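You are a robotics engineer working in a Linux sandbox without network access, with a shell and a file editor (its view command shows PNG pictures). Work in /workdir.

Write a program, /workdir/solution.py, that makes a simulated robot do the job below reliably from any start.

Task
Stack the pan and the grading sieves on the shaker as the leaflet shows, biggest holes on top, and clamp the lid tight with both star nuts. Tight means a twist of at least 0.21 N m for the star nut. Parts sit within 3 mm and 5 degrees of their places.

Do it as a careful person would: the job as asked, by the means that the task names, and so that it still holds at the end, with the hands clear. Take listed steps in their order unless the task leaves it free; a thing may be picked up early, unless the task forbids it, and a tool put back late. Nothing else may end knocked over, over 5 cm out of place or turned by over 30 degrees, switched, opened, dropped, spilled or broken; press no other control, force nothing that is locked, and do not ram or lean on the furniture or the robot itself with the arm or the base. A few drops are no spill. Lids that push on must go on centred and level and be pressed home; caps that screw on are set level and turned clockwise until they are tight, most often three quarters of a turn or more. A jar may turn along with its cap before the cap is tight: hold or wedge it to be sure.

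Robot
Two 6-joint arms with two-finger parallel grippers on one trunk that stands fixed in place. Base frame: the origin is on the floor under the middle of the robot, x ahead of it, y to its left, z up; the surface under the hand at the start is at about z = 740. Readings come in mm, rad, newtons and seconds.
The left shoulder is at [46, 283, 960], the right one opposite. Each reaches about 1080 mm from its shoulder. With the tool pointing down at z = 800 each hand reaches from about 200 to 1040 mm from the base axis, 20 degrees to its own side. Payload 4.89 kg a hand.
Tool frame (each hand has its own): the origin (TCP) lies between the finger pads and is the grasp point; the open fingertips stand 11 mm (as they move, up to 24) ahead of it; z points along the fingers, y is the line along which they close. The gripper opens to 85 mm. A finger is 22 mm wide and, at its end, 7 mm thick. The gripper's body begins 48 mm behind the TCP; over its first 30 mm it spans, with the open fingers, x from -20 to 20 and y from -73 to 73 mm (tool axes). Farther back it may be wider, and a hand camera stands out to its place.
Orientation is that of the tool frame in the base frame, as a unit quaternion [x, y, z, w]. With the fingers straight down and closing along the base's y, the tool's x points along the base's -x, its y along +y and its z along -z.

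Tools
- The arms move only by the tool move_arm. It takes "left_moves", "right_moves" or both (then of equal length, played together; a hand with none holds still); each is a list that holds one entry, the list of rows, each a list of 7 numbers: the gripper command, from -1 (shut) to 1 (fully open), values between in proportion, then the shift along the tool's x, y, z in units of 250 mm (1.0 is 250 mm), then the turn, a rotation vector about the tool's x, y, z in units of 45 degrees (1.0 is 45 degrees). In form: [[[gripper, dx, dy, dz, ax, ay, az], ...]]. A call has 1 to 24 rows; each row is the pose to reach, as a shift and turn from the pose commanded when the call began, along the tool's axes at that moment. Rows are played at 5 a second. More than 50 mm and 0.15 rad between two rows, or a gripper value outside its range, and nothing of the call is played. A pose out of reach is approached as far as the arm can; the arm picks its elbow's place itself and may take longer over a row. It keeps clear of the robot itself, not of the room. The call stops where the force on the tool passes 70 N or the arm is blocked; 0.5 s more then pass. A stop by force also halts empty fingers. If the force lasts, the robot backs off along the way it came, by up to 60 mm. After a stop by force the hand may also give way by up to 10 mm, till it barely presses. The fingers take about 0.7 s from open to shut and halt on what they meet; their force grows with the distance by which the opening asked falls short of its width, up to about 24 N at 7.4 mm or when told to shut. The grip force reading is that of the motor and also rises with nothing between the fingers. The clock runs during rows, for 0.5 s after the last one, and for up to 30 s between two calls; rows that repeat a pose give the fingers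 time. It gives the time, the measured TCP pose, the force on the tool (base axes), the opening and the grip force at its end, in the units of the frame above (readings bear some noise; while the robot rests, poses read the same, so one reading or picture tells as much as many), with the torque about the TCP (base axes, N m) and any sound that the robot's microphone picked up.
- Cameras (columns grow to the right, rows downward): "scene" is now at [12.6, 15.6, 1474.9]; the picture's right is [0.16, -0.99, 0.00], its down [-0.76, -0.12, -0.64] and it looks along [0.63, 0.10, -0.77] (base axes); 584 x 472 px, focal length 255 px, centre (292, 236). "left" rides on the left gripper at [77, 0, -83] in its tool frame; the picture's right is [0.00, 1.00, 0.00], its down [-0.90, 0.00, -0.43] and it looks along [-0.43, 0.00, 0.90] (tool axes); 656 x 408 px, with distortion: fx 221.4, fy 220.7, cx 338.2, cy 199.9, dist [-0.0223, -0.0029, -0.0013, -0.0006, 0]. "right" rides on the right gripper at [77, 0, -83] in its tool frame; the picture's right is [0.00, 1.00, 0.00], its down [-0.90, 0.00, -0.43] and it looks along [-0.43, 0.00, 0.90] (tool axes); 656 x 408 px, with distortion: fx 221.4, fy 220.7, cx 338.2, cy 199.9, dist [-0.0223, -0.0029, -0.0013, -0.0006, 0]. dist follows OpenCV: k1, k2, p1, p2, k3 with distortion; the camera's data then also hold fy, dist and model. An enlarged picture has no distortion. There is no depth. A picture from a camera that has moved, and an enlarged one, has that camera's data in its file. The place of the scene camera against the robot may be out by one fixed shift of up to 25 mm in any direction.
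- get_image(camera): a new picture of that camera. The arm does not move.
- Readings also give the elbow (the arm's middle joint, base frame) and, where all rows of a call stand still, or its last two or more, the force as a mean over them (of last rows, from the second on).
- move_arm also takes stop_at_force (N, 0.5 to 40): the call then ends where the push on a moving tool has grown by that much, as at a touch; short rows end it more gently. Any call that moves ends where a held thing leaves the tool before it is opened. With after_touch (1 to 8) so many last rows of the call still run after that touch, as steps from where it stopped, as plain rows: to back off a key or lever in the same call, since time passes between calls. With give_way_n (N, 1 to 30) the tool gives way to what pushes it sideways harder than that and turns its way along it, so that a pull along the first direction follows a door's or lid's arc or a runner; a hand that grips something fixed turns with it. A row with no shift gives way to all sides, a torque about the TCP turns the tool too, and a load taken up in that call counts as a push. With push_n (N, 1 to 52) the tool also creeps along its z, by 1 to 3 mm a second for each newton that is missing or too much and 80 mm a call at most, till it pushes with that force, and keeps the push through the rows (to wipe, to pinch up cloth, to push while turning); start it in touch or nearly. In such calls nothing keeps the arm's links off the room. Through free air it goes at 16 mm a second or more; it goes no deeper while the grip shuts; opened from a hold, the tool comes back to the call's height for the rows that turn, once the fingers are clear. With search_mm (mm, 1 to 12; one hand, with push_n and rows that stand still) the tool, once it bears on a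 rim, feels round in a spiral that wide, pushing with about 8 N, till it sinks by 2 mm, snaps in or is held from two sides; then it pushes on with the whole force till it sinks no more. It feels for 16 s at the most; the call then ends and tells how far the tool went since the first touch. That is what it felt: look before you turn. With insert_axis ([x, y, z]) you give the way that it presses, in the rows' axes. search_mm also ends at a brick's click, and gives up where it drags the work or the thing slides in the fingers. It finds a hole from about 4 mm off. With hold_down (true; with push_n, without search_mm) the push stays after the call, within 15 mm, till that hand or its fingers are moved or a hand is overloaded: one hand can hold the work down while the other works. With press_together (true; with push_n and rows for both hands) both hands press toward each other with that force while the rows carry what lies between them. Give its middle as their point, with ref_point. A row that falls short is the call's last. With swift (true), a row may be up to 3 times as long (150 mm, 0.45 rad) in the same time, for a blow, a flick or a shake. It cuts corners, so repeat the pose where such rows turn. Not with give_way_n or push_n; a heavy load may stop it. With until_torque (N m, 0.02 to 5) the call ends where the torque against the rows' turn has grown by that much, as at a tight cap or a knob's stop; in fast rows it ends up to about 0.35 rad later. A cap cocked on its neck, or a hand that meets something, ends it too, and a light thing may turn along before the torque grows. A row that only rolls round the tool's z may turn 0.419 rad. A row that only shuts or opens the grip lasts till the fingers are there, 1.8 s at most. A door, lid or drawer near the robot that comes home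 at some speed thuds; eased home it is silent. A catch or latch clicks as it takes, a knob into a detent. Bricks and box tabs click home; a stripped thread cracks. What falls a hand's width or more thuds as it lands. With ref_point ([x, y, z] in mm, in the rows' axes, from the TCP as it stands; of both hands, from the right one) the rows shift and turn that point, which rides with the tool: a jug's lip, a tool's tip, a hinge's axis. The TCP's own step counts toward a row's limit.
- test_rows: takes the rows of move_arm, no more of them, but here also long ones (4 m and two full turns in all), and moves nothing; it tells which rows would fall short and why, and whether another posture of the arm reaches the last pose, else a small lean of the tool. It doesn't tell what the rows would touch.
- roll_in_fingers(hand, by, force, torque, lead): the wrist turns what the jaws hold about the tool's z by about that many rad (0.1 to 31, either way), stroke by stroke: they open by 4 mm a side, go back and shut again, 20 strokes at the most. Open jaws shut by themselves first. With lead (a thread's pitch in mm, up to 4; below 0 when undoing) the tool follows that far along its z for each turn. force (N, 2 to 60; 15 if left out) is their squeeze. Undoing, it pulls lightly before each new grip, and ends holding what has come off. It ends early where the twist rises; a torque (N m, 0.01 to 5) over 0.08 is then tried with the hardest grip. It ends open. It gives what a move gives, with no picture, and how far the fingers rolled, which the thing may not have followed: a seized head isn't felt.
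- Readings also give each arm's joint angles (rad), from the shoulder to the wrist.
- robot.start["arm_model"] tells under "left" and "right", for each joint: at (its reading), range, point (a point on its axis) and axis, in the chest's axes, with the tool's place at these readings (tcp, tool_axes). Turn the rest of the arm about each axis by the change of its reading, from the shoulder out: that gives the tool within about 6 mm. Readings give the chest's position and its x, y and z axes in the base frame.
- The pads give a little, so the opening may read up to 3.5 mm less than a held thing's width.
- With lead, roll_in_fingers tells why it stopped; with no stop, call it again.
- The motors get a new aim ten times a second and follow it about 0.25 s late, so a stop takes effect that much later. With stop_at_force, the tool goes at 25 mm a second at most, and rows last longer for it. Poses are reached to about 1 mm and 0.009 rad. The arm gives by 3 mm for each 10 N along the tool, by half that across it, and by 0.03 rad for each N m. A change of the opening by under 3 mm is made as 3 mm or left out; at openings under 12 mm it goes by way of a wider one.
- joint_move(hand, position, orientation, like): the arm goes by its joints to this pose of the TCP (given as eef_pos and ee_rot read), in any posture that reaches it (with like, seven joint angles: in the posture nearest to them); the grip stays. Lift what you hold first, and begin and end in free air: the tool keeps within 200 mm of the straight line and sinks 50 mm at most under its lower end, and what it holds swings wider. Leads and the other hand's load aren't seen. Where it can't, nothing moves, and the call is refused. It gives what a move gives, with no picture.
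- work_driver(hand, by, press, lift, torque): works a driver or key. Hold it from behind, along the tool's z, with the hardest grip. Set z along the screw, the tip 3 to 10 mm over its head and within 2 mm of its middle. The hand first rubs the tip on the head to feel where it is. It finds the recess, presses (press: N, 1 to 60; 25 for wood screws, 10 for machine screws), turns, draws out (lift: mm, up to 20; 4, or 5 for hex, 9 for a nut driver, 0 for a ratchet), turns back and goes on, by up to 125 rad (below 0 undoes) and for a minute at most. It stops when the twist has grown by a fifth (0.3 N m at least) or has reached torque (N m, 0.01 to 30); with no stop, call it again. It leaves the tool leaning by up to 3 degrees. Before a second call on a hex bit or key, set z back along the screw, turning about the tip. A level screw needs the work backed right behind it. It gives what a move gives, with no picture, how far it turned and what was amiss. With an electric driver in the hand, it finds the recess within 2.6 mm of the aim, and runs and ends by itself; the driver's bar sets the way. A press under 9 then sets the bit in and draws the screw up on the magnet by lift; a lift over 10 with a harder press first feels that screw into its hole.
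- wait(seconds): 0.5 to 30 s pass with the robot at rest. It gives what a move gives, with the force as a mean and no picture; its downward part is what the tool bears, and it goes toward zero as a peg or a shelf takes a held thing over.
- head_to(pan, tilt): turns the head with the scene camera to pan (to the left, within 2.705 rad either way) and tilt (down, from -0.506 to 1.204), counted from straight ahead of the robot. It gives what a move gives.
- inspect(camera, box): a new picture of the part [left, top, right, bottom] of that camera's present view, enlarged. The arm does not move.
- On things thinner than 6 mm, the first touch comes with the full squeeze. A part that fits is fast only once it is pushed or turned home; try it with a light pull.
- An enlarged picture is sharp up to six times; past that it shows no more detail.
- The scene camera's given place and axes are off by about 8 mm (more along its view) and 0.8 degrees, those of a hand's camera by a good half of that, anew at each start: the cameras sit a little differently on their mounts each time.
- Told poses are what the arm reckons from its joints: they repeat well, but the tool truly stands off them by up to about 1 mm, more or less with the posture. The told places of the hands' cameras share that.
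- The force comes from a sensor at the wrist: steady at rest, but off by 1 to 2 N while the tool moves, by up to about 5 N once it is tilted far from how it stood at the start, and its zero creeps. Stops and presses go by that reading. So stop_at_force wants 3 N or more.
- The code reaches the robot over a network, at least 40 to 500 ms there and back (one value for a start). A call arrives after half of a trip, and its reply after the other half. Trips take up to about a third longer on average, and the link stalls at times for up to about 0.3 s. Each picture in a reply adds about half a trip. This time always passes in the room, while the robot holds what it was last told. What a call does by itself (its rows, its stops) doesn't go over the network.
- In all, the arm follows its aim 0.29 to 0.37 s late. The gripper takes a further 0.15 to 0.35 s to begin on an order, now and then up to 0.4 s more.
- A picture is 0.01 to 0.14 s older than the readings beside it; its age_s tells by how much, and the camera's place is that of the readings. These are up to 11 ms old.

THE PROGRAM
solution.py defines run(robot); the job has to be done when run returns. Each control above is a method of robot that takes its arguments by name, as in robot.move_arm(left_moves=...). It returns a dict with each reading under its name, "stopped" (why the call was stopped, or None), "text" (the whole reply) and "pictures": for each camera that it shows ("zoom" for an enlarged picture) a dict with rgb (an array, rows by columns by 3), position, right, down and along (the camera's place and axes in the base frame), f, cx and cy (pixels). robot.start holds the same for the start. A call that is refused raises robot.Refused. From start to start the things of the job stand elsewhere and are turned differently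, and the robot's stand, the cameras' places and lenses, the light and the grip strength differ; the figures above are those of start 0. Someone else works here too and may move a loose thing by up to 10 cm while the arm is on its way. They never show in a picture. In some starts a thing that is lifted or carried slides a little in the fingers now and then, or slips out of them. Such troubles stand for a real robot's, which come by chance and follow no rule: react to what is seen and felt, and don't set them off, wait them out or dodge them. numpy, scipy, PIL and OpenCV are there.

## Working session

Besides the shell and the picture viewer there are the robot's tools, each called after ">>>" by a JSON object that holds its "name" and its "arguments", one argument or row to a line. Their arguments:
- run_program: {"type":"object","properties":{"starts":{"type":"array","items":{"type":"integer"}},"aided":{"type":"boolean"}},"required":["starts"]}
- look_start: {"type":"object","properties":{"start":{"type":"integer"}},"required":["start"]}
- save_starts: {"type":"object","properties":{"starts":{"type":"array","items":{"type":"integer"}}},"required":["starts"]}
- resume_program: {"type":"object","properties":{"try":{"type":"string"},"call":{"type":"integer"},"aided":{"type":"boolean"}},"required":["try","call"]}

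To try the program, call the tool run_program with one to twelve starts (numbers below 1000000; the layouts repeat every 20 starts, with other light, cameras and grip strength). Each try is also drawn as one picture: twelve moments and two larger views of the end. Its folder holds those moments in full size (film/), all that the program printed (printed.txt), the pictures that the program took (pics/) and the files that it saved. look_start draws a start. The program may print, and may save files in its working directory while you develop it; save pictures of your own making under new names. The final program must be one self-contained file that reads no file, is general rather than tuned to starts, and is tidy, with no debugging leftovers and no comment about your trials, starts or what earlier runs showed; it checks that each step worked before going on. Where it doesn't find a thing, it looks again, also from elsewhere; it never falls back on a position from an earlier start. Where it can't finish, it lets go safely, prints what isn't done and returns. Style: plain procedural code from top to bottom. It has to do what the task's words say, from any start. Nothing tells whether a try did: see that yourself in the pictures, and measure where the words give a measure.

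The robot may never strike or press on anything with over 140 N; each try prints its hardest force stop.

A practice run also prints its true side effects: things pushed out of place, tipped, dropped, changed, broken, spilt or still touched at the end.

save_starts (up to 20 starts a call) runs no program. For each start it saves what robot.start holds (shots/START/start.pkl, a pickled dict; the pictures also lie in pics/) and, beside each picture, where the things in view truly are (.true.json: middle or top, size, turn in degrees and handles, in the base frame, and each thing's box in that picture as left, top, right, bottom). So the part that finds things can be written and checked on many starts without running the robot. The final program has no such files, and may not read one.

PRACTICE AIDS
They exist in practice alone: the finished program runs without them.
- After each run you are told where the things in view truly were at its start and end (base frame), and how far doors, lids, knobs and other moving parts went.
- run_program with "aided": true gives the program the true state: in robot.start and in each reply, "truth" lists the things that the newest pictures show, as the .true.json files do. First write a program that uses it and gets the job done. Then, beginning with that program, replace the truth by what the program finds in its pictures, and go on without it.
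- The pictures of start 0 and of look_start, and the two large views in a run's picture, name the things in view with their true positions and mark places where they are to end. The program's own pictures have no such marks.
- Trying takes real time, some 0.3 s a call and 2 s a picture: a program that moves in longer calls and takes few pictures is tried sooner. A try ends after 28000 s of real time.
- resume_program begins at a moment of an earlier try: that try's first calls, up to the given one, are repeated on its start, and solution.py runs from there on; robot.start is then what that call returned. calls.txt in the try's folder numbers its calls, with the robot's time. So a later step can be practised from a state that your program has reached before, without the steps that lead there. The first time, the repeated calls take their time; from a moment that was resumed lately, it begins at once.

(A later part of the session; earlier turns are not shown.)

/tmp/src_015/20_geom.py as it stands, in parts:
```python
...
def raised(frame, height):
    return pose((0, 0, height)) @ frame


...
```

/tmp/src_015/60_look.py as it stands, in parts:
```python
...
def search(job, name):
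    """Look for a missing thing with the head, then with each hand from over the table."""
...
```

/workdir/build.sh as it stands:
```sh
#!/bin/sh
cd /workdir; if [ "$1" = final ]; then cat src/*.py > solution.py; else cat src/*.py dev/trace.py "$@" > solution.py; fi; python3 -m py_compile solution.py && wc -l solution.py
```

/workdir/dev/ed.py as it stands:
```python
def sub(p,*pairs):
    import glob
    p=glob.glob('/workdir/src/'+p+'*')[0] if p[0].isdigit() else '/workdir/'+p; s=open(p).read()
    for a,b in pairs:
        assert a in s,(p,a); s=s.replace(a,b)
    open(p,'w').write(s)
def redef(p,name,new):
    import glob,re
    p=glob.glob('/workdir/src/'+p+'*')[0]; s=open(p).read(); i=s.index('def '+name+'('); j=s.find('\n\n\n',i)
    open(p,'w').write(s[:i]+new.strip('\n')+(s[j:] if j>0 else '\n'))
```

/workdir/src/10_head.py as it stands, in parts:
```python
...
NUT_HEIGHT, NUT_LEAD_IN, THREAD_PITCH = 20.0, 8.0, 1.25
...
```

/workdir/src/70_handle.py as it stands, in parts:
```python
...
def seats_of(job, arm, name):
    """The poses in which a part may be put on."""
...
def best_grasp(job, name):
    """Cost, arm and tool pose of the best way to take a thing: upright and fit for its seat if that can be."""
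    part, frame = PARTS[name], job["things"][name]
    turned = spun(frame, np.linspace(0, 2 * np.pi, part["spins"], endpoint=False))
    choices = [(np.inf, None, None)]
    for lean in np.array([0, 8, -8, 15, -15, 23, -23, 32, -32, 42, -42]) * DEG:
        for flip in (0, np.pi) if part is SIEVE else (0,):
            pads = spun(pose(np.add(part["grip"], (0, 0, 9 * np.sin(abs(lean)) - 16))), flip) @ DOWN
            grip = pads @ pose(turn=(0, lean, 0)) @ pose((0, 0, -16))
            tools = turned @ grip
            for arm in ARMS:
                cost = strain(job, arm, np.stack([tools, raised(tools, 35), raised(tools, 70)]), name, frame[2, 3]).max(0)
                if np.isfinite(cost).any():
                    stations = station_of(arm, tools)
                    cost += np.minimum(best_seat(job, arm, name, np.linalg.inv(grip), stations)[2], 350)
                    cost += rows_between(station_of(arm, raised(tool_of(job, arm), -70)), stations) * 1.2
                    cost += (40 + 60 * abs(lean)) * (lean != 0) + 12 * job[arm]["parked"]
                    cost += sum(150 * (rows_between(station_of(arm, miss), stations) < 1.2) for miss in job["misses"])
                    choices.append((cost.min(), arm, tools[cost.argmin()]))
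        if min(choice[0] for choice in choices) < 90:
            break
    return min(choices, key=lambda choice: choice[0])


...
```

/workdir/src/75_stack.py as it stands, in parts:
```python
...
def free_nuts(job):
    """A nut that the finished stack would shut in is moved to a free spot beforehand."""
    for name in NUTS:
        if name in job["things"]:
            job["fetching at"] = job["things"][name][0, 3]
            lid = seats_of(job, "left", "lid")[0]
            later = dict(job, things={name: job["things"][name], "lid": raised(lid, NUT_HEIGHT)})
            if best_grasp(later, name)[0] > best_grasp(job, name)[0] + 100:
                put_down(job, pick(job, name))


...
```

```bash
cd /workdir/dev; python3 - <<'E'
from ed import *
sub('70',('stations)[2], 350)','stations)[1], 350)'))
E
cat > mockall.sh <<'E'
cd /workdir/dev; export OMP_NUM_THREADS=1 OPENBLAS_NUM_THREADS=1
(python3 mock.py 0 1 2 3 4 5 6 7 8 9 > /tmp/m1 2>&1 &  python3 mock.py 10 12 13 14 15 16 17 18 19 > /tmp/m2 2>&1; wait); cat /tmp/m1 /tmp/m2 | cut -c1-250
E
sh mockall.sh
```

```text
0 [670.  90.] 493s cpu 3s 6 6 50 fir:R aside[-219.  -39.] sec:R aside[-136.  -32.] pan:R blu:L gre:L yel:L red:R bla:R lid:L fir:L sec:L []
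1 [720. 140.] 494s cpu 2s 6 6 51 fir:L aside[-193.  -33.] sec:L aside[-140.   28.] pan:L blu:L gre:L yel:L red:R bla:R lid:L fir:L sec:L []
2 [770.  40.] 490s cpu 1s 6 6 50 fir:L aside[-162.  -90.] sec:L aside[-173. -190.] pan:L blu:L gre:R yel:R red:R bla:R lid:L fir:L sec:L []
3 [820.  40.] 509s cpu 2s 6 6 49 fir:R aside[-167.   -6.] sec:R aside[-160.  -79.] pan:R blu:R/42 gre:R yel:L red:R bla:L lid:L fir:L sec:R []
4 [670.  90.] 491s cpu 2s 6 6 50 fir:R aside[-145.  -88.] sec:L/8 aside[-178.  174.] pan:R blu:L gre:L yel:L red:L bla:L lid:L fir:L sec:L []
5 [670.  40.] 482s cpu 2s 6 6 50 fir:R aside[-123. -197.] sec:R aside[-174.   33.] pan:R blu:R gre:R yel:R red:R bla:R lid:L fir:L sec:L []
6 [670. -60.] 490s cpu 1s 6 6 50 fir:R aside[-100.  265.] sec:R aside[-30. 188.] pan:R blu:R gre:R yel:L red:R bla:R lid:L fir:L sec:L []
7 [670.  40.] 495s cpu 2s 6 6 50 fir:R/8 aside[-206.  103.] sec:R aside[-221.  241.] pan:R blu:L gre:L yel:L red:R bla:R lid:R fir:R sec:R []
8 [670.  90.] 510s cpu 3s 6 6 50 fir:L aside[-126. -191.] sec:R aside[-146.    8.] pan:R blu:L gre:R yel:L red:R bla:R lid:L fir:L sec:L []
9 [770. 140.] 493s cpu 2s 6 6 50 fir:R aside[-142. -136.] sec:R aside[-168.  -42.] pan:R blu:L gre:L yel:L red:R bla:R lid:L fir:L sec:L []
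10 [770.  90.] 487s cpu 1s 6 6 50 fir:R aside[-146. -128.] sec:R aside[-165. -237.] pan:R blu:R gre:R yel:L red:R bla:R lid:L fir:L sec:L []
12 [670.  40.] 482s cpu 2s 6 6 50 fir:R aside[-160. -106.] sec:R aside[-123.   99.] pan:R blu:R gre:R yel:R red:R bla:R lid:L fir:L sec:L []
13 [770. -10.] 505s cpu 3s 6 6 49 sec:R aside[-155.    4.] pan:R blu:L gre:L yel:L red:R bla:R lid:L fir:L/32 aside[-160. -103.] fir:L sec:R []
14 [770.  90.] 503s cpu 2s 6 6 50 fir:L/8 aside[-122. -217.] sec:R aside[-145.  -10.] pan:R blu:L gre:L yel:L red:R/15 bla:R lid:L fir:L sec:L []
15 [670. -10.] 491s cpu 2s 6 6 50 fir:R aside[-146.  -16.] sec:R aside[-136.  123.] pan:R blu:R gre:R yel:L red:R bla:R lid:L fir:L sec:L []
16 [620. -60.] 490s cpu 2s 6 6 50 fir:R aside[-138. -111.] sec:R aside[-13. 190.] pan:R blu:L gre:L yel:L red:R bla:R lid:L fir:L sec:L []
17 [620.  40.] 495s cpu 2s 6 6 50 fir:R aside[-160.   39.] sec:R aside[ -96. -238.] pan:R blu:L gre:L yel:L red:L bla:L lid:L fir:L sec:R []
18 [720.  90.] 489s cpu 2s 6 6 50 fir:R aside[-170.   10.] sec:R aside[-131.  -83.] pan:R blu:L gre:L yel:L red:R bla:R lid:L fir:L sec:L []
19 [620.  40.] 480s cpu 2s 6 6 50 fir:R aside[-193.  -16.] sec:R aside[-127. -198.] pan:R blu:L gre:L yel:L red:L bla:L lid:L fir:L sec:L []
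```

```bash
cd /workdir/dev; python3 - <<'E'
from ed import *
sub('75',('''            lid = seats_of(job, "left", "lid")[0]
            later = dict(job, things={name: job["things"][name], "lid": raised(lid, NUT_HEIGHT)})
''','''            later = dict(job, things={name: job["things"][name], "lid": seats_of(job, "left", "lid")[0]})
'''))
E
sh mockall.sh
```

```text
0 [670.  90.] 458s cpu 1s 6 6 50 pan:R blu:L gre:L yel:L red:R bla:R lid:L fir:R sec:R []
1 [720. 140.] 454s cpu 1s 6 6 51 pan:R blu:L gre:L yel:L red:R bla:R lid:L fir:L sec:L/8 []
2 [770.  40.] 451s cpu 1s 6 6 50 pan:R blu:L gre:R yel:R red:R bla:R lid:L fir:L sec:L []
3 [820.  40.] 492s cpu 1s 6 6 49 pan:R blu:R/42 gre:R yel:L red:R bla:L lid:L fir:R sec:R aside[-189. -125.] sec:L []
4 [670.  90.] 472s cpu 2s 6 6 50 sec:L/8 aside[-178.  174.] pan:R blu:L gre:L yel:L red:L bla:L lid:L fir:L sec:L []
5 [670.  40.] 450s cpu 1s 6 6 50 pan:R blu:R gre:R yel:R red:R bla:R lid:L fir:R sec:R []
6 [670. -60.] 454s cpu 1s 6 6 50 pan:R blu:R gre:R yel:L red:R bla:R lid:L fir:R sec:R []
7 [670.  40.] 450s cpu 1s 6 6 50 pan:R blu:L gre:L yel:L red:R bla:R lid:R fir:R/8 sec:R []
8 [670.  90.] 477s cpu 1s 6 6 50 pan:R blu:L gre:R yel:L red:R bla:R lid:L fir:L sec:R/8 []
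9 [770. 140.] 478s cpu 2s 6 6 50 pan:R blu:L gre:L yel:L red:R bla:R lid:L fir:R sec:L/8 []
10 [770.  90.] 472s cpu 1s 6 6 50 pan:R blu:R gre:R yel:L red:R bla:R lid:L fir:R sec:L []
12 [670.  40.] 450s cpu 1s 6 6 50 pan:R blu:R gre:R yel:R red:R bla:R lid:L fir:R sec:R []
13 [770. -10.] 485s cpu 1s 6 6 49 pan:R blu:L gre:L yel:L red:R bla:R lid:L fir:L/32 aside[-173.   57.] fir:L sec:R []
14 [770.  90.] 469s cpu 1s 6 6 50 pan:R blu:L gre:L yel:L red:R/15 bla:R lid:L fir:L/8 sec:R []
15 [670. -10.] 469s cpu 1s 6 6 50 pan:R blu:R gre:R yel:L red:R bla:R lid:L fir:L sec:R []
16 [620. -60.] 454s cpu 1s 6 6 50 pan:R blu:L gre:L yel:L red:R bla:R lid:L fir:R sec:R []
17 [620.  40.] 459s cpu 1s 6 6 50 pan:R blu:L gre:L yel:L red:L bla:L lid:L fir:L sec:R []
18 [720.  90.] 471s cpu 1s 6 6 50 pan:R blu:L gre:L yel:L red:R bla:R lid:L fir:R sec:L []
19 [620.  40.] 461s cpu 1s 6 6 50 pan:R blu:L gre:L yel:L red:L bla:L lid:L fir:L sec:R []
```

```bash
cd /workdir; ./build.sh; cat > dev/sum.py <<'E'
# one line per run: outcome from the last truth, and notable events from the trace
import json,glob,sys,re,numpy as np
for d in sorted(sum([glob.glob(f'/workdir/runs/{a}*') for a in sys.argv[1:]],[])):
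    T=open(d+'/trace.txt').read().split('\n'); ev=[]; cur=''; hs=[]
    for l in T:
        m=re.search(r'#(\d+) +> bring_in \( (\w+)',l)
        if m: ev.append('| %s#%s'%(m[2][:3],m[1]))
        if '> search' in l: ev.append('SEARCH')
        if '> set_aside' in l: ev.append('aside')
        if 'left the tool' in l: ev.append('SLIP')
        if 'DROP' in l: ev.append('DROP')
        if re.search(r'sits_right.*False',l): ev.append('NOTRIGHT')
        if re.search(r'take \(.*False',l): ev.append('miss')
        if re.search(r'locate \(.*False',l): ev.append('gone')
        if re.search(r'travel \(.*False',l): ev.append('notravel')
        if re.search(r'check_hold \(.*False',l): ev.append('nohold')
        m=re.search(r'height_over.*-> ([-\d.]+)',l)
        if m and prev_hold: ev.append('%.1f'%float(m[1]))
        prev_hold='check_hold' in l
        m=re.search(r' (tighten|leave_nut).*-> ([-\d.]+)',l)
        if m: ev.append(m[1][0]+m[2])
    print(d.split('/')[-1],*ev)
E
```

```text
1404 solution.py
```

>>> {"name": "run_program", "arguments": {
  "starts": [1,4,5,7,8,9,14,15,16,17,18,19],
  "aided": true
}}

```text
start 1: the program ran to its end; ended at 600 s after 293 calls; force stops 0; side effects: none; picture: runs/016_start1/film.png
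truly, at the start (base frame, mm): catch pan middle [709.0, -103.0, 757.0], turned 56.0 degrees; grading sieve middle [785.0, 357.0, 757.0], turned -167.0 degrees; grading sieve middle [538.0, -91.0, 757.0], turned -29.0 degrees; grading sieve middle [646.0, 518.0, 757.0], turned 19.0 degrees; grading sieve middle [879.0, -147.0, 757.0], turned 140.0 degrees; grading sieve middle [516.0, 304.0, 757.0], turned -124.0 degrees; clamp lid middle [806.0, 544.0, 760.0], turned -75.0 degrees; star nut middle [856.0, 261.0, 750.0], turned -108.0 degrees; star nut middle [856.0, 131.0, 750.0], turned -47.0 degrees
truly, at the end (base frame, mm): catch pan middle [720.0, 140.0, 801.0], turned 87.0 degrees; grading sieve middle [720.0, 140.0, 829.0], turned 178.0 degrees; grading sieve middle [720.0, 140.0, 857.0], turned 2.0 degrees; grading sieve middle [720.0, 139.0, 885.0], turned -40.0 degrees; grading sieve middle [719.0, 139.0, 913.0], turned 156.0 degrees; grading sieve middle [720.0, 140.0, 941.0], turned -154.0 degrees; clamp lid middle [720.0, 140.0, 973.0], turned -90.0 degrees; star nut middle [720.0, 210.0, 980.0], turned -171.0 degrees; star nut middle [720.0, 70.0, 980.0], turned -8.0 degrees
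The first nut holds 0.33 N m.
The second nut holds 0.34 N m.
real 1252 s, cpu 42 s

start 4: the program ran to its end; ended at 680 s after 316 calls; force stops 0; side effects: none; picture: runs/016_start4/film.png
truly, at the start (base frame, mm): catch pan middle [608.0, -362.0, 757.0], turned -168.0 degrees; grading sieve middle [727.0, 261.0, 757.0], turned -25.0 degrees; grading sieve middle [588.0, -109.0, 757.0], turned 162.0 degrees; grading sieve middle [466.0, 397.0, 757.0], turned -127.0 degrees; grading sieve middle [888.0, -29.0, 757.0], turned 119.0 degrees; grading sieve middle [519.0, 132.0, 757.0], turned 95.0 degrees; clamp lid middle [751.0, 411.0, 760.0], turned -8.0 degrees; star nut middle [525.0, 2.0, 750.0], turned 108.0 degrees; star nut middle [764.0, 70.0, 750.0], turned -119.0 degrees
truly, at the end (base frame, mm): catch pan middle [669.0, 90.0, 801.0], turned -99.0 degrees; grading sieve middle [669.0, 90.0, 829.0], turned -11.0 degrees; grading sieve middle [669.0, 90.0, 857.0], turned -169.0 degrees; grading sieve middle [670.0, 90.0, 885.0], turned -173.0 degrees; grading sieve middle [669.0, 90.0, 913.0], turned 164.0 degrees; grading sieve middle [669.0, 90.0, 941.0], turned 80.0 degrees; clamp lid middle [670.0, 89.0, 973.0], turned -90.0 degrees; star nut middle [670.0, 20.0, 980.0], turned 92.0 degrees; star nut middle [670.0, 160.0, 980.0], turned -142.0 degrees
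The first nut holds 0.34 N m.
The second nut holds 0.33 N m.
real 1296 s, cpu 49 s

start 5: the program ran to its end; ended at 663 s after 308 calls; force stops 0; side effects: none; picture: runs/016_start5/film.png
truly, at the start (base frame, mm): catch pan middle [523.0, -321.0, 757.0], turned 167.0 degrees; grading sieve middle [819.0, 61.0, 757.0], turned 155.0 degrees; grading sieve middle [479.0, -36.0, 757.0], turned -147.0 degrees; grading sieve middle [413.0, 343.0, 757.0], turned 166.0 degrees; grading sieve middle [682.0, -398.0, 757.0], turned -10.0 degrees; grading sieve middle [514.0, 183.0, 757.0], turned -71.0 degrees; clamp lid middle [704.0, 369.0, 760.0], turned 18.0 degrees; star nut middle [746.0, -121.0, 750.0], turned 139.0 degrees; star nut middle [817.0, -68.0, 750.0], turned 54.0 degrees
truly, at the end (base frame, mm): catch pan middle [670.0, 40.0, 801.0], turned -148.0 degrees; grading sieve middle [669.0, 39.0, 829.0], turned -144.0 degrees; grading sieve middle [670.0, 39.0, 857.0], turned -131.0 degrees; grading sieve middle [670.0, 39.0, 885.0], turned 107.0 degrees; grading sieve middle [670.0, 40.0, 913.0], turned 51.0 degrees; grading sieve middle [670.0, 40.0, 941.0], turned -72.0 degrees; clamp lid middle [670.0, 40.0, 973.0], turned 90.0 degrees; star nut middle [670.0, 110.0, 980.0], turned 89.0 degrees; star nut middle [670.0, -30.0, 980.0], turned 103.0 degrees
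The first nut holds 0.34 N m.
The second nut holds 0.35 N m.
real 1347 s, cpu 44 s

start 7: the program ran to its end; ended at 737 s after 310 calls; force stops 0; side effects: none; picture: runs/016_start7/film.png
truly, at the start (base frame, mm): catch pan middle [550.0, -326.0, 757.0], turned -99.0 degrees; grading sieve middle [778.0, 208.0, 757.0], turned 83.0 degrees; grading sieve middle [568.0, -181.0, 757.0], turned -62.0 degrees; grading sieve middle [435.0, 418.0, 757.0], turned 42.0 degrees; grading sieve middle [784.0, -323.0, 757.0], turned -169.0 degrees; grading sieve middle [478.0, 6.0, 757.0], turned -4.0 degrees; clamp lid middle [591.0, 242.0, 760.0], turned 102.0 degrees; star nut middle [797.0, 50.0, 750.0], turned -107.0 degrees; star nut middle [779.0, -168.0, 750.0], turned -54.0 degrees
truly, at the end (base frame, mm): catch pan middle [670.0, 40.0, 801.0], turned -38.0 degrees; grading sieve middle [670.0, 40.0, 829.0], turned 113.0 degrees; grading sieve middle [671.0, 39.0, 857.0], turned -32.0 degrees; grading sieve middle [671.0, 39.0, 885.0], turned -18.0 degrees; grading sieve middle [670.0, 39.0, 913.0], turned -167.0 degrees; grading sieve middle [670.0, 40.0, 941.0], turned -19.0 degrees; clamp lid middle [671.0, 40.0, 973.0], turned 90.0 degrees; star nut middle [670.0, 110.0, 980.0], turned 161.0 degrees; star nut middle [670.0, -30.0, 980.0], turned -84.0 degrees
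The first nut holds 0.44 N m.
The second nut holds 0.41 N m.
real 1367 s, cpu 48 s

start 8: the program ran to its end; ended at 667 s after 301 calls; force stops 0; side effects: none; picture: runs/016_start8/film.png
truly, at the start (base frame, mm): catch pan middle [564.0, -285.0, 757.0], turned 121.0 degrees; grading sieve middle [685.0, 283.0, 757.0], turned -144.0 degrees; grading sieve middle [724.0, -115.0, 757.0], turned 100.0 degrees; grading sieve middle [485.0, 481.0, 757.0], turned -18.0 degrees; grading sieve middle [818.0, -272.0, 757.0], turned -145.0 degrees; grading sieve middle [505.0, 267.0, 757.0], turned -140.0 degrees; clamp lid middle [761.0, 445.0, 760.0], turned -17.0 degrees; star nut middle [861.0, 37.0, 750.0], turned 147.0 degrees; star nut middle [776.0, 0.0, 750.0], turned 1.0 degrees
truly, at the end (base frame, mm): catch pan middle [670.0, 89.0, 801.0], turned -178.0 degrees; grading sieve middle [670.0, 89.0, 829.0], turned -130.0 degrees; grading sieve middle [669.0, 89.0, 857.0], turned 100.0 degrees; grading sieve middle [669.0, 89.0, 885.0], turned -76.0 degrees; grading sieve middle [670.0, 88.0, 913.0], turned -145.0 degrees; grading sieve middle [670.0, 89.0, 941.0], turned -171.0 degrees; clamp lid middle [670.0, 89.0, 973.0], turned -90.0 degrees; star nut middle [670.0, 20.0, 980.0], turned 123.0 degrees; star nut middle [670.0, 160.0, 980.0], turned -98.0 degrees
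The first nut holds 0.36 N m.
The second nut holds 0.34 N m.
real 1256 s, cpu 42 s

start 9: the program ran to its end; ended at 665 s after 331 calls; force stops 0; side effects: none; picture: runs/016_start9/film.png
truly, at the start (base frame, mm): catch pan middle [622.0, -273.0, 757.0], turned 179.0 degrees; grading sieve middle [958.0, 105.0, 757.0], turned 13.0 degrees; grading sieve middle [655.0, -130.0, 757.0], turned -51.0 degrees; grading sieve middle [582.0, 470.0, 757.0], turned -62.0 degrees; grading sieve middle [963.0, -153.0, 757.0], turned -4.0 degrees; grading sieve middle [634.0, 281.0, 757.0], turned -148.0 degrees; clamp lid middle [834.0, 439.0, 760.0], turned 4.0 degrees; star nut middle [820.0, -57.0, 750.0], turned 166.0 degrees; star nut middle [764.0, -174.0, 750.0], turned 69.0 degrees
truly, at the end (base frame, mm): catch pan middle [769.0, 140.0, 801.0], turned -121.0 degrees; grading sieve middle [770.0, 139.0, 829.0], turned 43.0 degrees; grading sieve middle [770.0, 140.0, 857.0], turned -6.0 degrees; grading sieve middle [769.0, 140.0, 885.0], turned -106.0 degrees; grading sieve middle [769.0, 140.0, 913.0], turned -4.0 degrees; grading sieve middle [770.0, 139.0, 941.0], turned -162.0 degrees; clamp lid middle [769.0, 139.0, 973.0], turned 90.0 degrees; star nut middle [770.0, 70.0, 980.0], turned -141.0 degrees; star nut middle [770.0, 210.0, 980.0], turned 88.0 degrees
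The first nut holds 0.39 N m.
The second nut holds 0.42 N m.
real 1344 s, cpu 46 s

start 14: the program ran to its end; ended at 599 s after 298 calls; force stops 0; side effects: none; picture: runs/016_start14/film.png
truly, at the start (base frame, mm): catch pan middle [713.0, -242.0, 757.0], turned -35.0 degrees; grading sieve middle [876.0, 353.0, 757.0], turned 163.0 degrees; grading sieve middle [582.0, -12.0, 757.0], turned -129.0 degrees; grading sieve middle [659.0, 459.0, 757.0], turned 7.0 degrees; grading sieve middle [980.0, -90.0, 757.0], turned -1.0 degrees; grading sieve middle [602.0, 178.0, 757.0], turned -38.0 degrees; clamp lid middle [842.0, 537.0, 760.0], turned -117.0 degrees; star nut middle [956.0, 156.0, 750.0], turned 172.0 degrees; star nut middle [851.0, -88.0, 750.0], turned -128.0 degrees
truly, at the end (base frame, mm): catch pan middle [771.0, 90.0, 801.0], turned 10.0 degrees; grading sieve middle [771.0, 89.0, 829.0], turned 165.0 degrees; grading sieve middle [770.0, 89.0, 857.0], turned -111.0 degrees; grading sieve middle [770.0, 90.0, 885.0], turned -51.0 degrees; grading sieve middle [770.0, 90.0, 913.0], turned 14.0 degrees; grading sieve middle [771.0, 90.0, 941.0], turned -36.0 degrees; clamp lid middle [771.0, 90.0, 973.0], turned -90.0 degrees; star nut middle [770.0, 160.0, 980.0], turned 84.0 degrees; star nut middle [770.0, 20.0, 980.0], turned -83.0 degrees
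The first nut holds 0.44 N m.
The second nut holds 0.45 N m.
real 1200 s, cpu 45 s

start 15: the program ran to its end; ended at 1088 s after 445 calls; force stops 0; side effects: none; picture: runs/016_start15/film.png
truly, at the start (base frame, mm): catch pan middle [526.0, -464.0, 757.0], turned 50.0 degrees; grading sieve middle [545.0, 253.0, 757.0], turned 88.0 degrees; grading sieve middle [580.0, -218.0, 757.0], turned 99.0 degrees; grading sieve middle [625.0, 420.0, 757.0], turned 90.0 degrees; grading sieve middle [826.0, -302.0, 757.0], turned 21.0 degrees; grading sieve middle [876.0, -94.0, 757.0], turned 117.0 degrees; clamp lid middle [743.0, 240.0, 760.0], turned -1.0 degrees; star nut middle [524.0, -26.0, 750.0], turned 140.0 degrees; star nut middle [752.0, -169.0, 750.0], turned 127.0 degrees
truly, at the end (base frame, mm): catch pan middle [670.0, -10.0, 801.0], turned 110.0 degrees; grading sieve middle [670.0, -11.0, 829.0], turned 59.0 degrees; grading sieve middle [671.0, -10.0, 857.0], turned 127.0 degrees; grading sieve middle [670.0, -11.0, 885.0], turned 63.0 degrees; grading sieve middle [671.0, -11.0, 913.0], turned 23.0 degrees; grading sieve middle [671.0, -11.0, 941.0], turned 117.0 degrees; clamp lid middle [670.0, -10.0, 973.0], turned -90.0 degrees; star nut middle [330.0, 122.0, 750.0], turned 23.0 degrees; star nut middle [670.0, -80.0, 980.0], turned -109.0 degrees
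Stopped: no hand can take the second nut where it lies
Not done: the first nut is not tight.
Not done: the second nut is not in its place.
real 1488 s, cpu 56 s

start 16: the program ran to its end; ended at 591 s after 291 calls; force stops 0; side effects: none; picture: runs/016_start16/film.png
truly, at the start (base frame, mm): catch pan middle [532.0, -294.0, 757.0], turned -141.0 degrees; grading sieve middle [731.0, 161.0, 757.0], turned -13.0 degrees; grading sieve middle [432.0, -47.0, 757.0], turned -9.0 degrees; grading sieve middle [440.0, 263.0, 757.0], turned 17.0 degrees; grading sieve middle [692.0, -343.0, 757.0], turned 136.0 degrees; grading sieve middle [483.0, 99.0, 757.0], turned -22.0 degrees; clamp lid middle [720.0, 328.0, 760.0], turned -4.0 degrees; star nut middle [702.0, -224.0, 750.0], turned -119.0 degrees; star nut middle [806.0, -105.0, 750.0], turned 119.0 degrees
truly, at the end (base frame, mm): catch pan middle [620.0, -60.0, 801.0], turned -111.0 degrees; grading sieve middle [620.0, -60.0, 829.0], turned -14.0 degrees; grading sieve middle [620.0, -60.0, 857.0], turned 5.0 degrees; grading sieve middle [619.0, -60.0, 885.0], turned -28.0 degrees; grading sieve middle [620.0, -60.0, 913.0], turned 148.0 degrees; grading sieve middle [620.0, -60.0, 941.0], turned -54.0 degrees; clamp lid middle [620.0, -60.0, 973.0], turned -90.0 degrees; star nut middle [620.0, -130.0, 980.0], turned 164.0 degrees; star nut middle [620.0, 10.0, 980.0], turned 70.0 degrees
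The first nut holds 0.39 N m.
The second nut holds 0.42 N m.
real 1193 s, cpu 43 s

start 17: the program ran to its end; ended at 532 s after 278 calls; force stops 0; side effects: none; picture: runs/016_start17/film.png
truly, at the start (base frame, mm): catch pan middle [420.0, -290.0, 757.0], turned -86.0 degrees; grading sieve middle [728.0, 231.0, 757.0], turned 40.0 degrees; grading sieve middle [424.0, -89.0, 757.0], turned -121.0 degrees; grading sieve middle [533.0, 415.0, 757.0], turned -174.0 degrees; grading sieve middle [623.0, -307.0, 757.0], turned -155.0 degrees; grading sieve middle [537.0, 229.0, 757.0], turned 30.0 degrees; clamp lid middle [710.0, 408.0, 760.0], turned -31.0 degrees; star nut middle [805.0, 29.0, 750.0], turned 68.0 degrees; star nut middle [760.0, -69.0, 750.0], turned -26.0 degrees
truly, at the end (base frame, mm): catch pan middle [620.0, 39.0, 801.0], turned -42.0 degrees; grading sieve middle [620.0, 39.0, 829.0], turned 53.0 degrees; grading sieve middle [620.0, 39.0, 857.0], turned -93.0 degrees; grading sieve middle [620.0, 39.0, 885.0], turned 125.0 degrees; grading sieve middle [620.0, 40.0, 913.0], turned -144.0 degrees; grading sieve middle [620.0, 40.0, 941.0], turned 61.0 degrees; clamp lid middle [620.0, 40.0, 973.0], turned -90.0 degrees; star nut middle [620.0, 110.0, 980.0], turned 0.0 degrees; star nut middle [620.0, -30.0, 980.0], turned -63.0 degrees
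The first nut holds 0.51 N m.
The second nut holds 0.45 N m.
real 1035 s, cpu 41 s

start 18: the program ran to its end; ended at 647 s after 336 calls; force stops 0; side effects: none; picture: runs/016_start18/film.png
truly, at the start (base frame, mm): catch pan middle [684.0, -277.0, 757.0], turned -82.0 degrees; grading sieve middle [784.0, 294.0, 757.0], turned 90.0 degrees; grading sieve middle [545.0, -124.0, 757.0], turned -13.0 degrees; grading sieve middle [600.0, 469.0, 757.0], turned -169.0 degrees; grading sieve middle [831.0, -172.0, 757.0], turned -117.0 degrees; grading sieve middle [552.0, 212.0, 757.0], turned 46.0 degrees; clamp lid middle [810.0, 456.0, 760.0], turned -154.0 degrees; star nut middle [860.0, -30.0, 750.0], turned 0.0 degrees; star nut middle [598.0, 33.0, 750.0], turned -53.0 degrees
truly, at the end (base frame, mm): catch pan middle [721.0, 90.0, 801.0], turned -21.0 degrees; grading sieve middle [720.0, 90.0, 829.0], turned 88.0 degrees; grading sieve middle [720.0, 90.0, 857.0], turned 15.0 degrees; grading sieve middle [720.0, 90.0, 885.0], turned 130.0 degrees; grading sieve middle [721.0, 91.0, 913.0], turned -94.0 degrees; grading sieve middle [721.0, 90.0, 941.0], turned 16.0 degrees; clamp lid middle [720.0, 90.0, 973.0], turned -90.0 degrees; star nut middle [720.0, 20.0, 980.0], turned 51.0 degrees; star nut middle [720.0, 160.0, 980.0], turned -59.0 degrees
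The first nut holds 0.35 N m.
The second nut holds 0.35 N m.
real 1523 s, cpu 42 s

start 19: the program ran to its end; ended at 1133 s after 506 calls; force stops 0; side effects: none; picture: runs/016_start19/film.png
truly, at the start (base frame, mm): catch pan middle [673.0, -327.0, 757.0], turned -94.0 degrees; grading sieve middle [700.0, 219.0, 757.0], turned 171.0 degrees; grading sieve middle [820.0, 3.0, 757.0], turned -144.0 degrees; grading sieve middle [460.0, 461.0, 757.0], turned -99.0 degrees; grading sieve middle [357.0, -130.0, 757.0], turned -70.0 degrees; grading sieve middle [392.0, 172.0, 757.0], turned -51.0 degrees; clamp lid middle [728.0, 398.0, 760.0], turned 167.0 degrees; star nut middle [427.0, 24.0, 750.0], turned -22.0 degrees; star nut middle [520.0, -163.0, 750.0], turned -139.0 degrees
truly, at the end (base frame, mm): 
Stopped: no hand can take the second nut where it lies
Not done: the first nut is not tight.
Not done: the second nut is not in its place.
real 1588 s, cpu 68 s
```

```bash
cd /workdir; python3 dev/sum.py 016; for s in 15 19; do grep "survey () ->" runs/016_start$s/trace.txt | cut -c1-400; sed -n '/> bring_in ( first nut/,$p' runs/016_start$s/trace.txt | grep -E "bring_in|best_grasp|locate|search|fit_thing \(second|notravel" | cut -c1-150 | head -32; done
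```

```text
016_start1 | pan#33 4.4 0.7 | blu#54 0.6 | gre#72 0.9 | yel#89 0.5 | red#106 0.8 | bla#124 1.0 | lid#141 1.4 | fir#163 0.5 l1.46 | sec#206 0.6 t0.35 l0.68 t0.33 l1.11 t0.34 l0.87
016_start14 | pan#33 0.7 | blu#50 0.7 | gre#68 0.0 | yel#85 0.7 | red#102 1.0 | bla#120 miss 0.6 | lid#146 0.4 | fir#168 0.6 l1.53 | sec#212 0.5 t0.42 l0.29 t0.44 l0.51 t0.45 l0.50
016_start15 | pan#33 0.7 | blu#50 0.2 | gre#67 1.4 | yel#84 1.3 | red#102 0.2 | bla#120 0.2 | lid#137 1.5 | fir#156 0.1 l1.02 | sec#200 SLIP notravel gone SEARCH | sec#214 gone SEARCH SEARCH SEARCH gone SEARCH SEARCH SEARCH gone SEARCH SEARCH SEARCH SEARCH SEARCH
016_start16 | pan#33 0.6 | blu#50 0.2 | gre#68 0.6 | yel#85 2.8 2.2 0.5 | red#110 0.6 | bla#128 1.1 | lid#148 1.4 | fir#167 0.2 l1.37 | sec#211 0.5 t0.33 l0.47 t0.39 l0.89 t0.42 l0.40
016_start17 | pan#33 0.7 | blu#50 0.0 | gre#68 -0.2 | yel#85 0.0 | red#102 0.1 | bla#119 0.3 | lid#136 0.3 | fir#154 0.6 l1.48 | sec#198 0.5 t0.34 l0.63 t0.51 l1.13 t0.45 l0.87
016_start18 | pan#33 2.1 4.9 -0.3 | blu#58 0.1 | gre#76 0.3 | yel#93 -0.3 | red#110 -0.3 | bla#128 -0.6 | lid#145 0.6 | fir#164 4.8 5.9 -0.7 l-0.08 | sec#216 0.2 t0.33 l0.61 t0.35 l-0.18 t0.35 l0.37
016_start19 | pan#33 1.0 | blu#50 SLIP | blu#64 0.8 | gre#81 1.1 | yel#98 0.8 | red#115 0.4 | bla#132 SLIP | bla#145 SLIP | bla#158 -0.1 | lid#175 1.1 | fir#193 0.4 l0.89 | sec#236 SLIP notravel gone SEARCH | sec#268 gone SEARCH gone SEARCH gone SEARCH gone SEARCH gone SEARCH gone SEARCH SEARCH SEARCH SEARCH SEARCH SEARCH
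016_start4 miss aside | pan#59 1.0 | blu#76 1.1 | gre#94 1.1 | yel#111 SLIP | yel#124 1.0 | red#141 1.1 | bla#158 0.4 | lid#175 1.4 | fir#193 1.0 l1.40 | sec#237 0.9 t0.34 l0.63 t0.34 l1.66 t0.33 l0.96
016_start5 | pan#33 4.9 3.7 4.7 0.8 | blu#62 1.1 | gre#79 0.7 | yel#96 0.8 | red#113 0.9 | bla#130 0.4 | lid#147 0.3 | fir#166 0.3 l1.00 | sec#210 6.3 5.9 5.9 6.7 0.6 t0.32 l0.76 t0.34 l0.88 t0.35 l0.74
016_start7 | pan#33 3.6 4.4 4.5 0.8 | blu#62 0.3 | gre#80 0.1 | yel#97 SLIP | yel#110 0.4 | red#127 0.5 | bla#145 0.1 | lid#162 0.9 | fir#184 0.5 l1.26 | sec#228 0.1 t0.47 l0.10 t0.44 l0.26 t0.41 l0.31
016_start8 | pan#33 1.2 | blu#50 0.6 | gre#68 1.0 | yel#86 0.3 | red#104 0.8 | bla#122 1.1 | lid#139 miss 0.2 | fir#170 0.1 l1.17 | sec#218 0.6 t0.33 l0.70 t0.36 l0.45 t0.34 l0.70
016_start9 | pan#33 1.5 | blu#50 0.5 | gre#68 0.6 | yel#85 0.2 | red#102 1.7 | bla#120 2.4 4.0 2.1 3.7 1.8 | lid#153 11.5 3.3 23.5 20.4 -0.0 | fir#193 0.3 l1.23 | sec#237 5.9 3.3 6.5 0.5 t0.32 l0.87 t0.39 l0.60 t0.42 l1.26
  63.5 #33 survey () -> None {'black sieve': '[879.2 -94. ]', 'green sieve': '[ 579.2 -220. ]', 'yellow sieve': '[627.2 428. ]', 'blue sieve': '[549.2 257. ]', 'pan': '[ 522.2 -469. ]', 'lid': '[744.2 242. ]', 'red sieve': '[ 828.2 -304. ]', 'first nut': '[ 753.2 -169. ]', 'second nut': '[522.2 -28. ]'} cpu 13.4
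 294.8 #156 > bring_in ( first nut)
 294.8 #156  best_grasp ( first nut) -> (32.52 right <[ 753.2 -166.   766.6] y75.0 t0.0>)  
 303.1 #160  locate ( right first nut) -> True  
 303.1 #160  best_grasp ( first nut) -> (7.80 right <[ 752.3 -169.5  766.9] y82.1 t0.7>)  
 323.6 #172 bring_in ( first nut) -> (right <[670.2 -80.  976.6] y-15.0 t0.0>)  cpu 1.9
 407.9 #200 > bring_in ( second nut)
 407.9 #200  best_grasp ( second nut) -> (12.97 right <[522.2 -28.  766.6] y-45.0 t0.0>)  
 411.7 #203  fit_thing (second nut) -> (<[524.1 -27.3 739.7] y20.1 t1.7> 0.78) TRUE [524.0, -26.0] [740.0, 760.0] y140.0 t0 
 411.7 #203  locate ( right second nut) -> True  
 411.7 #203  best_grasp ( second nut) -> (7.11 right <[523.7 -26.6 766.7] y-39.9 t1.7>)  
 427.0 #211   locate ( right second nut) -> False  
 427.0 #211   > search ( second nut)
 431.3 #214   search ( second nut) -> None  
 431.3 #214 bring_in ( second nut) -> (right None)  cpu 1.1
 431.3 #214 > bring_in ( second nut)
 431.3 #214  best_grasp ( second nut) -> (31.72 left <[322.2 119.  766.6] y0.0 t0.0>)  
 435.6 #217  fit_thing (second nut) -> (<[330.2 123.6 739.4] y19.7 t1.0> 0.23) TRUE [330.0, 122.0] [740.0, 760.0] y23.0 t180 
 435.6 #217  fit_thing (second nut) -> (<[327.6 123.1 735.4] y24.2 t10.9> 0.31) TRUE [330.0, 122.0] [740.0, 760.0] y23.0 t180 
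 435.6 #217  locate ( left second nut) -> False  
 435.6 #217  > search ( second nut)
 492.6 #237  search ( second nut) -> None  cpu 1.5
 492.6 #237  best_grasp ( second nut) -> (inf None None)  
 492.6 #237  > search ( second nut)
 549.4 #257  search ( second nut) -> None  cpu 1.5
 549.4 #257  best_grasp ( second nut) -> (inf None None)  
 549.4 #257  > search ( second nut)
 606.4 #277  search ( second nut) -> None  cpu 1.6
 606.4 #277  best_grasp ( second nut) -> (24.55 right <[550.2  47.  766.6] y0.0 t0.0>)  
 611.0 #279  locate ( right second nut) -> False  
 611.0 #279  > search ( second nut)
 668.1 #299  search ( second nut) -> None  cpu 1.6
 668.1 #299  best_grasp ( second nut) -> (inf None None)  
  58.0 #33 survey () -> None {'green sieve': '[822.6   4.3]', 'red sieve': '[ 357.6 -130.7]', 'yellow sieve': '[453.6 460.3]', 'blue sieve': '[699.6 223.3]', 'black sieve': '[390.6 172.3]', 'pan': '[ 678.6 -328.7]', 'lid': '[723.6 400.3]', 'first nut': '[423.6  22.3]', 'second nut': '[ 522.6 -163.7]'} cpu 13.2
 322.1 #193 > bring_in ( first nut)
 322.1 #193  best_grasp ( first nut) -> (13.68 left <[423.6  22.3 767.6] y-135.0 t0.0>)  
 325.6 #196  locate ( left first nut) -> True  
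 325.6 #196  best_grasp ( first nut) -> (7.40 left <[427.7  25.1 766.8] y-141.2 t0.6>)  
 343.8 #208 bring_in ( first nut) -> (left <[620.6 -28.7 976.6] y0.5 t0.0>)  cpu 2.2
 426.4 #236 > bring_in ( second nut)
 426.4 #236  best_grasp ( second nut) -> (30.89 right <[ 522.6 -163.7  767.6] y0.0 t0.0>)  
 433.6 #240  fit_thing (second nut) -> (<[ 520.9 -162.8  741.1] y-19.2 t0.5> 0.82) TRUE [520.0, -163.0] [740.0, 760.0] y-139.0 t0 
 433.6 #240  locate ( right second nut) -> True  
 433.6 #240  best_grasp ( second nut) -> (8.91 right <[ 520.7 -162.8  768.1] y-4.2 t0.5>)  
 447.4 #248   locate ( right second nut) -> False  
 447.4 #248   > search ( second nut)
 500.1 #268   search ( second nut) -> None  cpu 1.6
 500.1 #268 bring_in ( second nut) -> (right None)  cpu 2.2
 500.1 #268 > bring_in ( second nut)
 500.1 #268  best_grasp ( second nut) -> (82.43 right <[896.4 -40.7 768.7] y0.0 t8.0>)  
 504.5 #270  locate ( right second nut) -> False  
 504.5 #270  > search ( second nut)
 557.9 #290  search ( second nut) -> None  cpu 1.5
 557.9 #290  best_grasp ( second nut) -> (34.95 right <[517.6 -34.7 767.6] y0.0 t0.0>)  
 562.1 #292  locate ( right second nut) -> False  
 562.1 #292  > search ( second nut)
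 614.8 #312  search ( second nut) -> None  cpu 1.7
 614.8 #312  best_grasp ( second nut) -> (93.97 left <[902.7  62.4 768.7] y-30.0 t8.0>)  
 623.3 #315  locate ( left second nut) -> False  
 623.3 #315  > search ( second nut)
 676.9 #335  search ( second nut) -> None  cpu 1.7
 676.9 #335  best_grasp ( second nut) -> (25.20 right <[502.6  97.3 767.6] y0.0 t0.0>)  
 680.9 #337  locate ( right second nut) -> False  
 680.9 #337  > search ( second nut)
 734.0 #357  search ( second nut) -> None  cpu 1.6
 734.0 #357  best_grasp ( second nut) -> (117.70 left <[935.5  64.8 768.7] y-15.0 t8.0>)  
```

```bash
cd /workdir; ls; ls src dev; wc -l src/*.py; cat build.sh; ls runs | tail -30
```

```text
__pycache__
build.sh
dev
mont.py
pics
runs
shots
solution.py
src
start0
dev:
ba.py
ba2.py
base.py
col.py
cyc.py
cyc2.py
cyc3.py
data.py
dims.py
ed.py
evalhold.py
evalhold2.py
evalhold3.py
evalhold4.py
evallid.py
jumps.py
lg.py
ls.py
m0.pkl
mock.py
mockall.sh
nut4.py
ov.py
prof2.py
reach_err.py
seat.py
shk.py
slips.py
sum.py
t1.py
t2.py
t3.py
tr.py
trace.py
util.py
x_cycle.py

src:
10_head.py
20_geom.py
30_vision.py
35_spot.py
40_room.py
50_move.py
60_look.py
70_handle.py
75_stack.py
80_nuts.py
90_run.py
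   57 src/10_head.py
   55 src/20_geom.py
  200 src/30_vision.py
   70 src/35_spot.py
  158 src/40_room.py
   57 src/50_move.py
  249 src/60_look.py
  238 src/70_handle.py
   59 src/75_stack.py
  149 src/80_nuts.py
   47 src/90_run.py
 1339 total
#!/bin/sh
cd /workdir; if [ "$1" = final ]; then cat src/*.py > solution.py; else cat src/*.py dev/trace.py "$@" > solution.py; fi; python3 -m py_compile solution.py && wc -l solution.py
014_start15
014_start16
014_start17
014_start18
014_start19
014_start20
014_start22
014_start26
015_start15
015_start16
015_start17
015_start18
015_start19
015_start20
015_start22
015_start26
015_start5
015_start7
016_start1
016_start14
016_start15
016_start16
016_start17
016_start18
016_start19
016_start4
016_start5
016_start7
016_start8
016_start9
```

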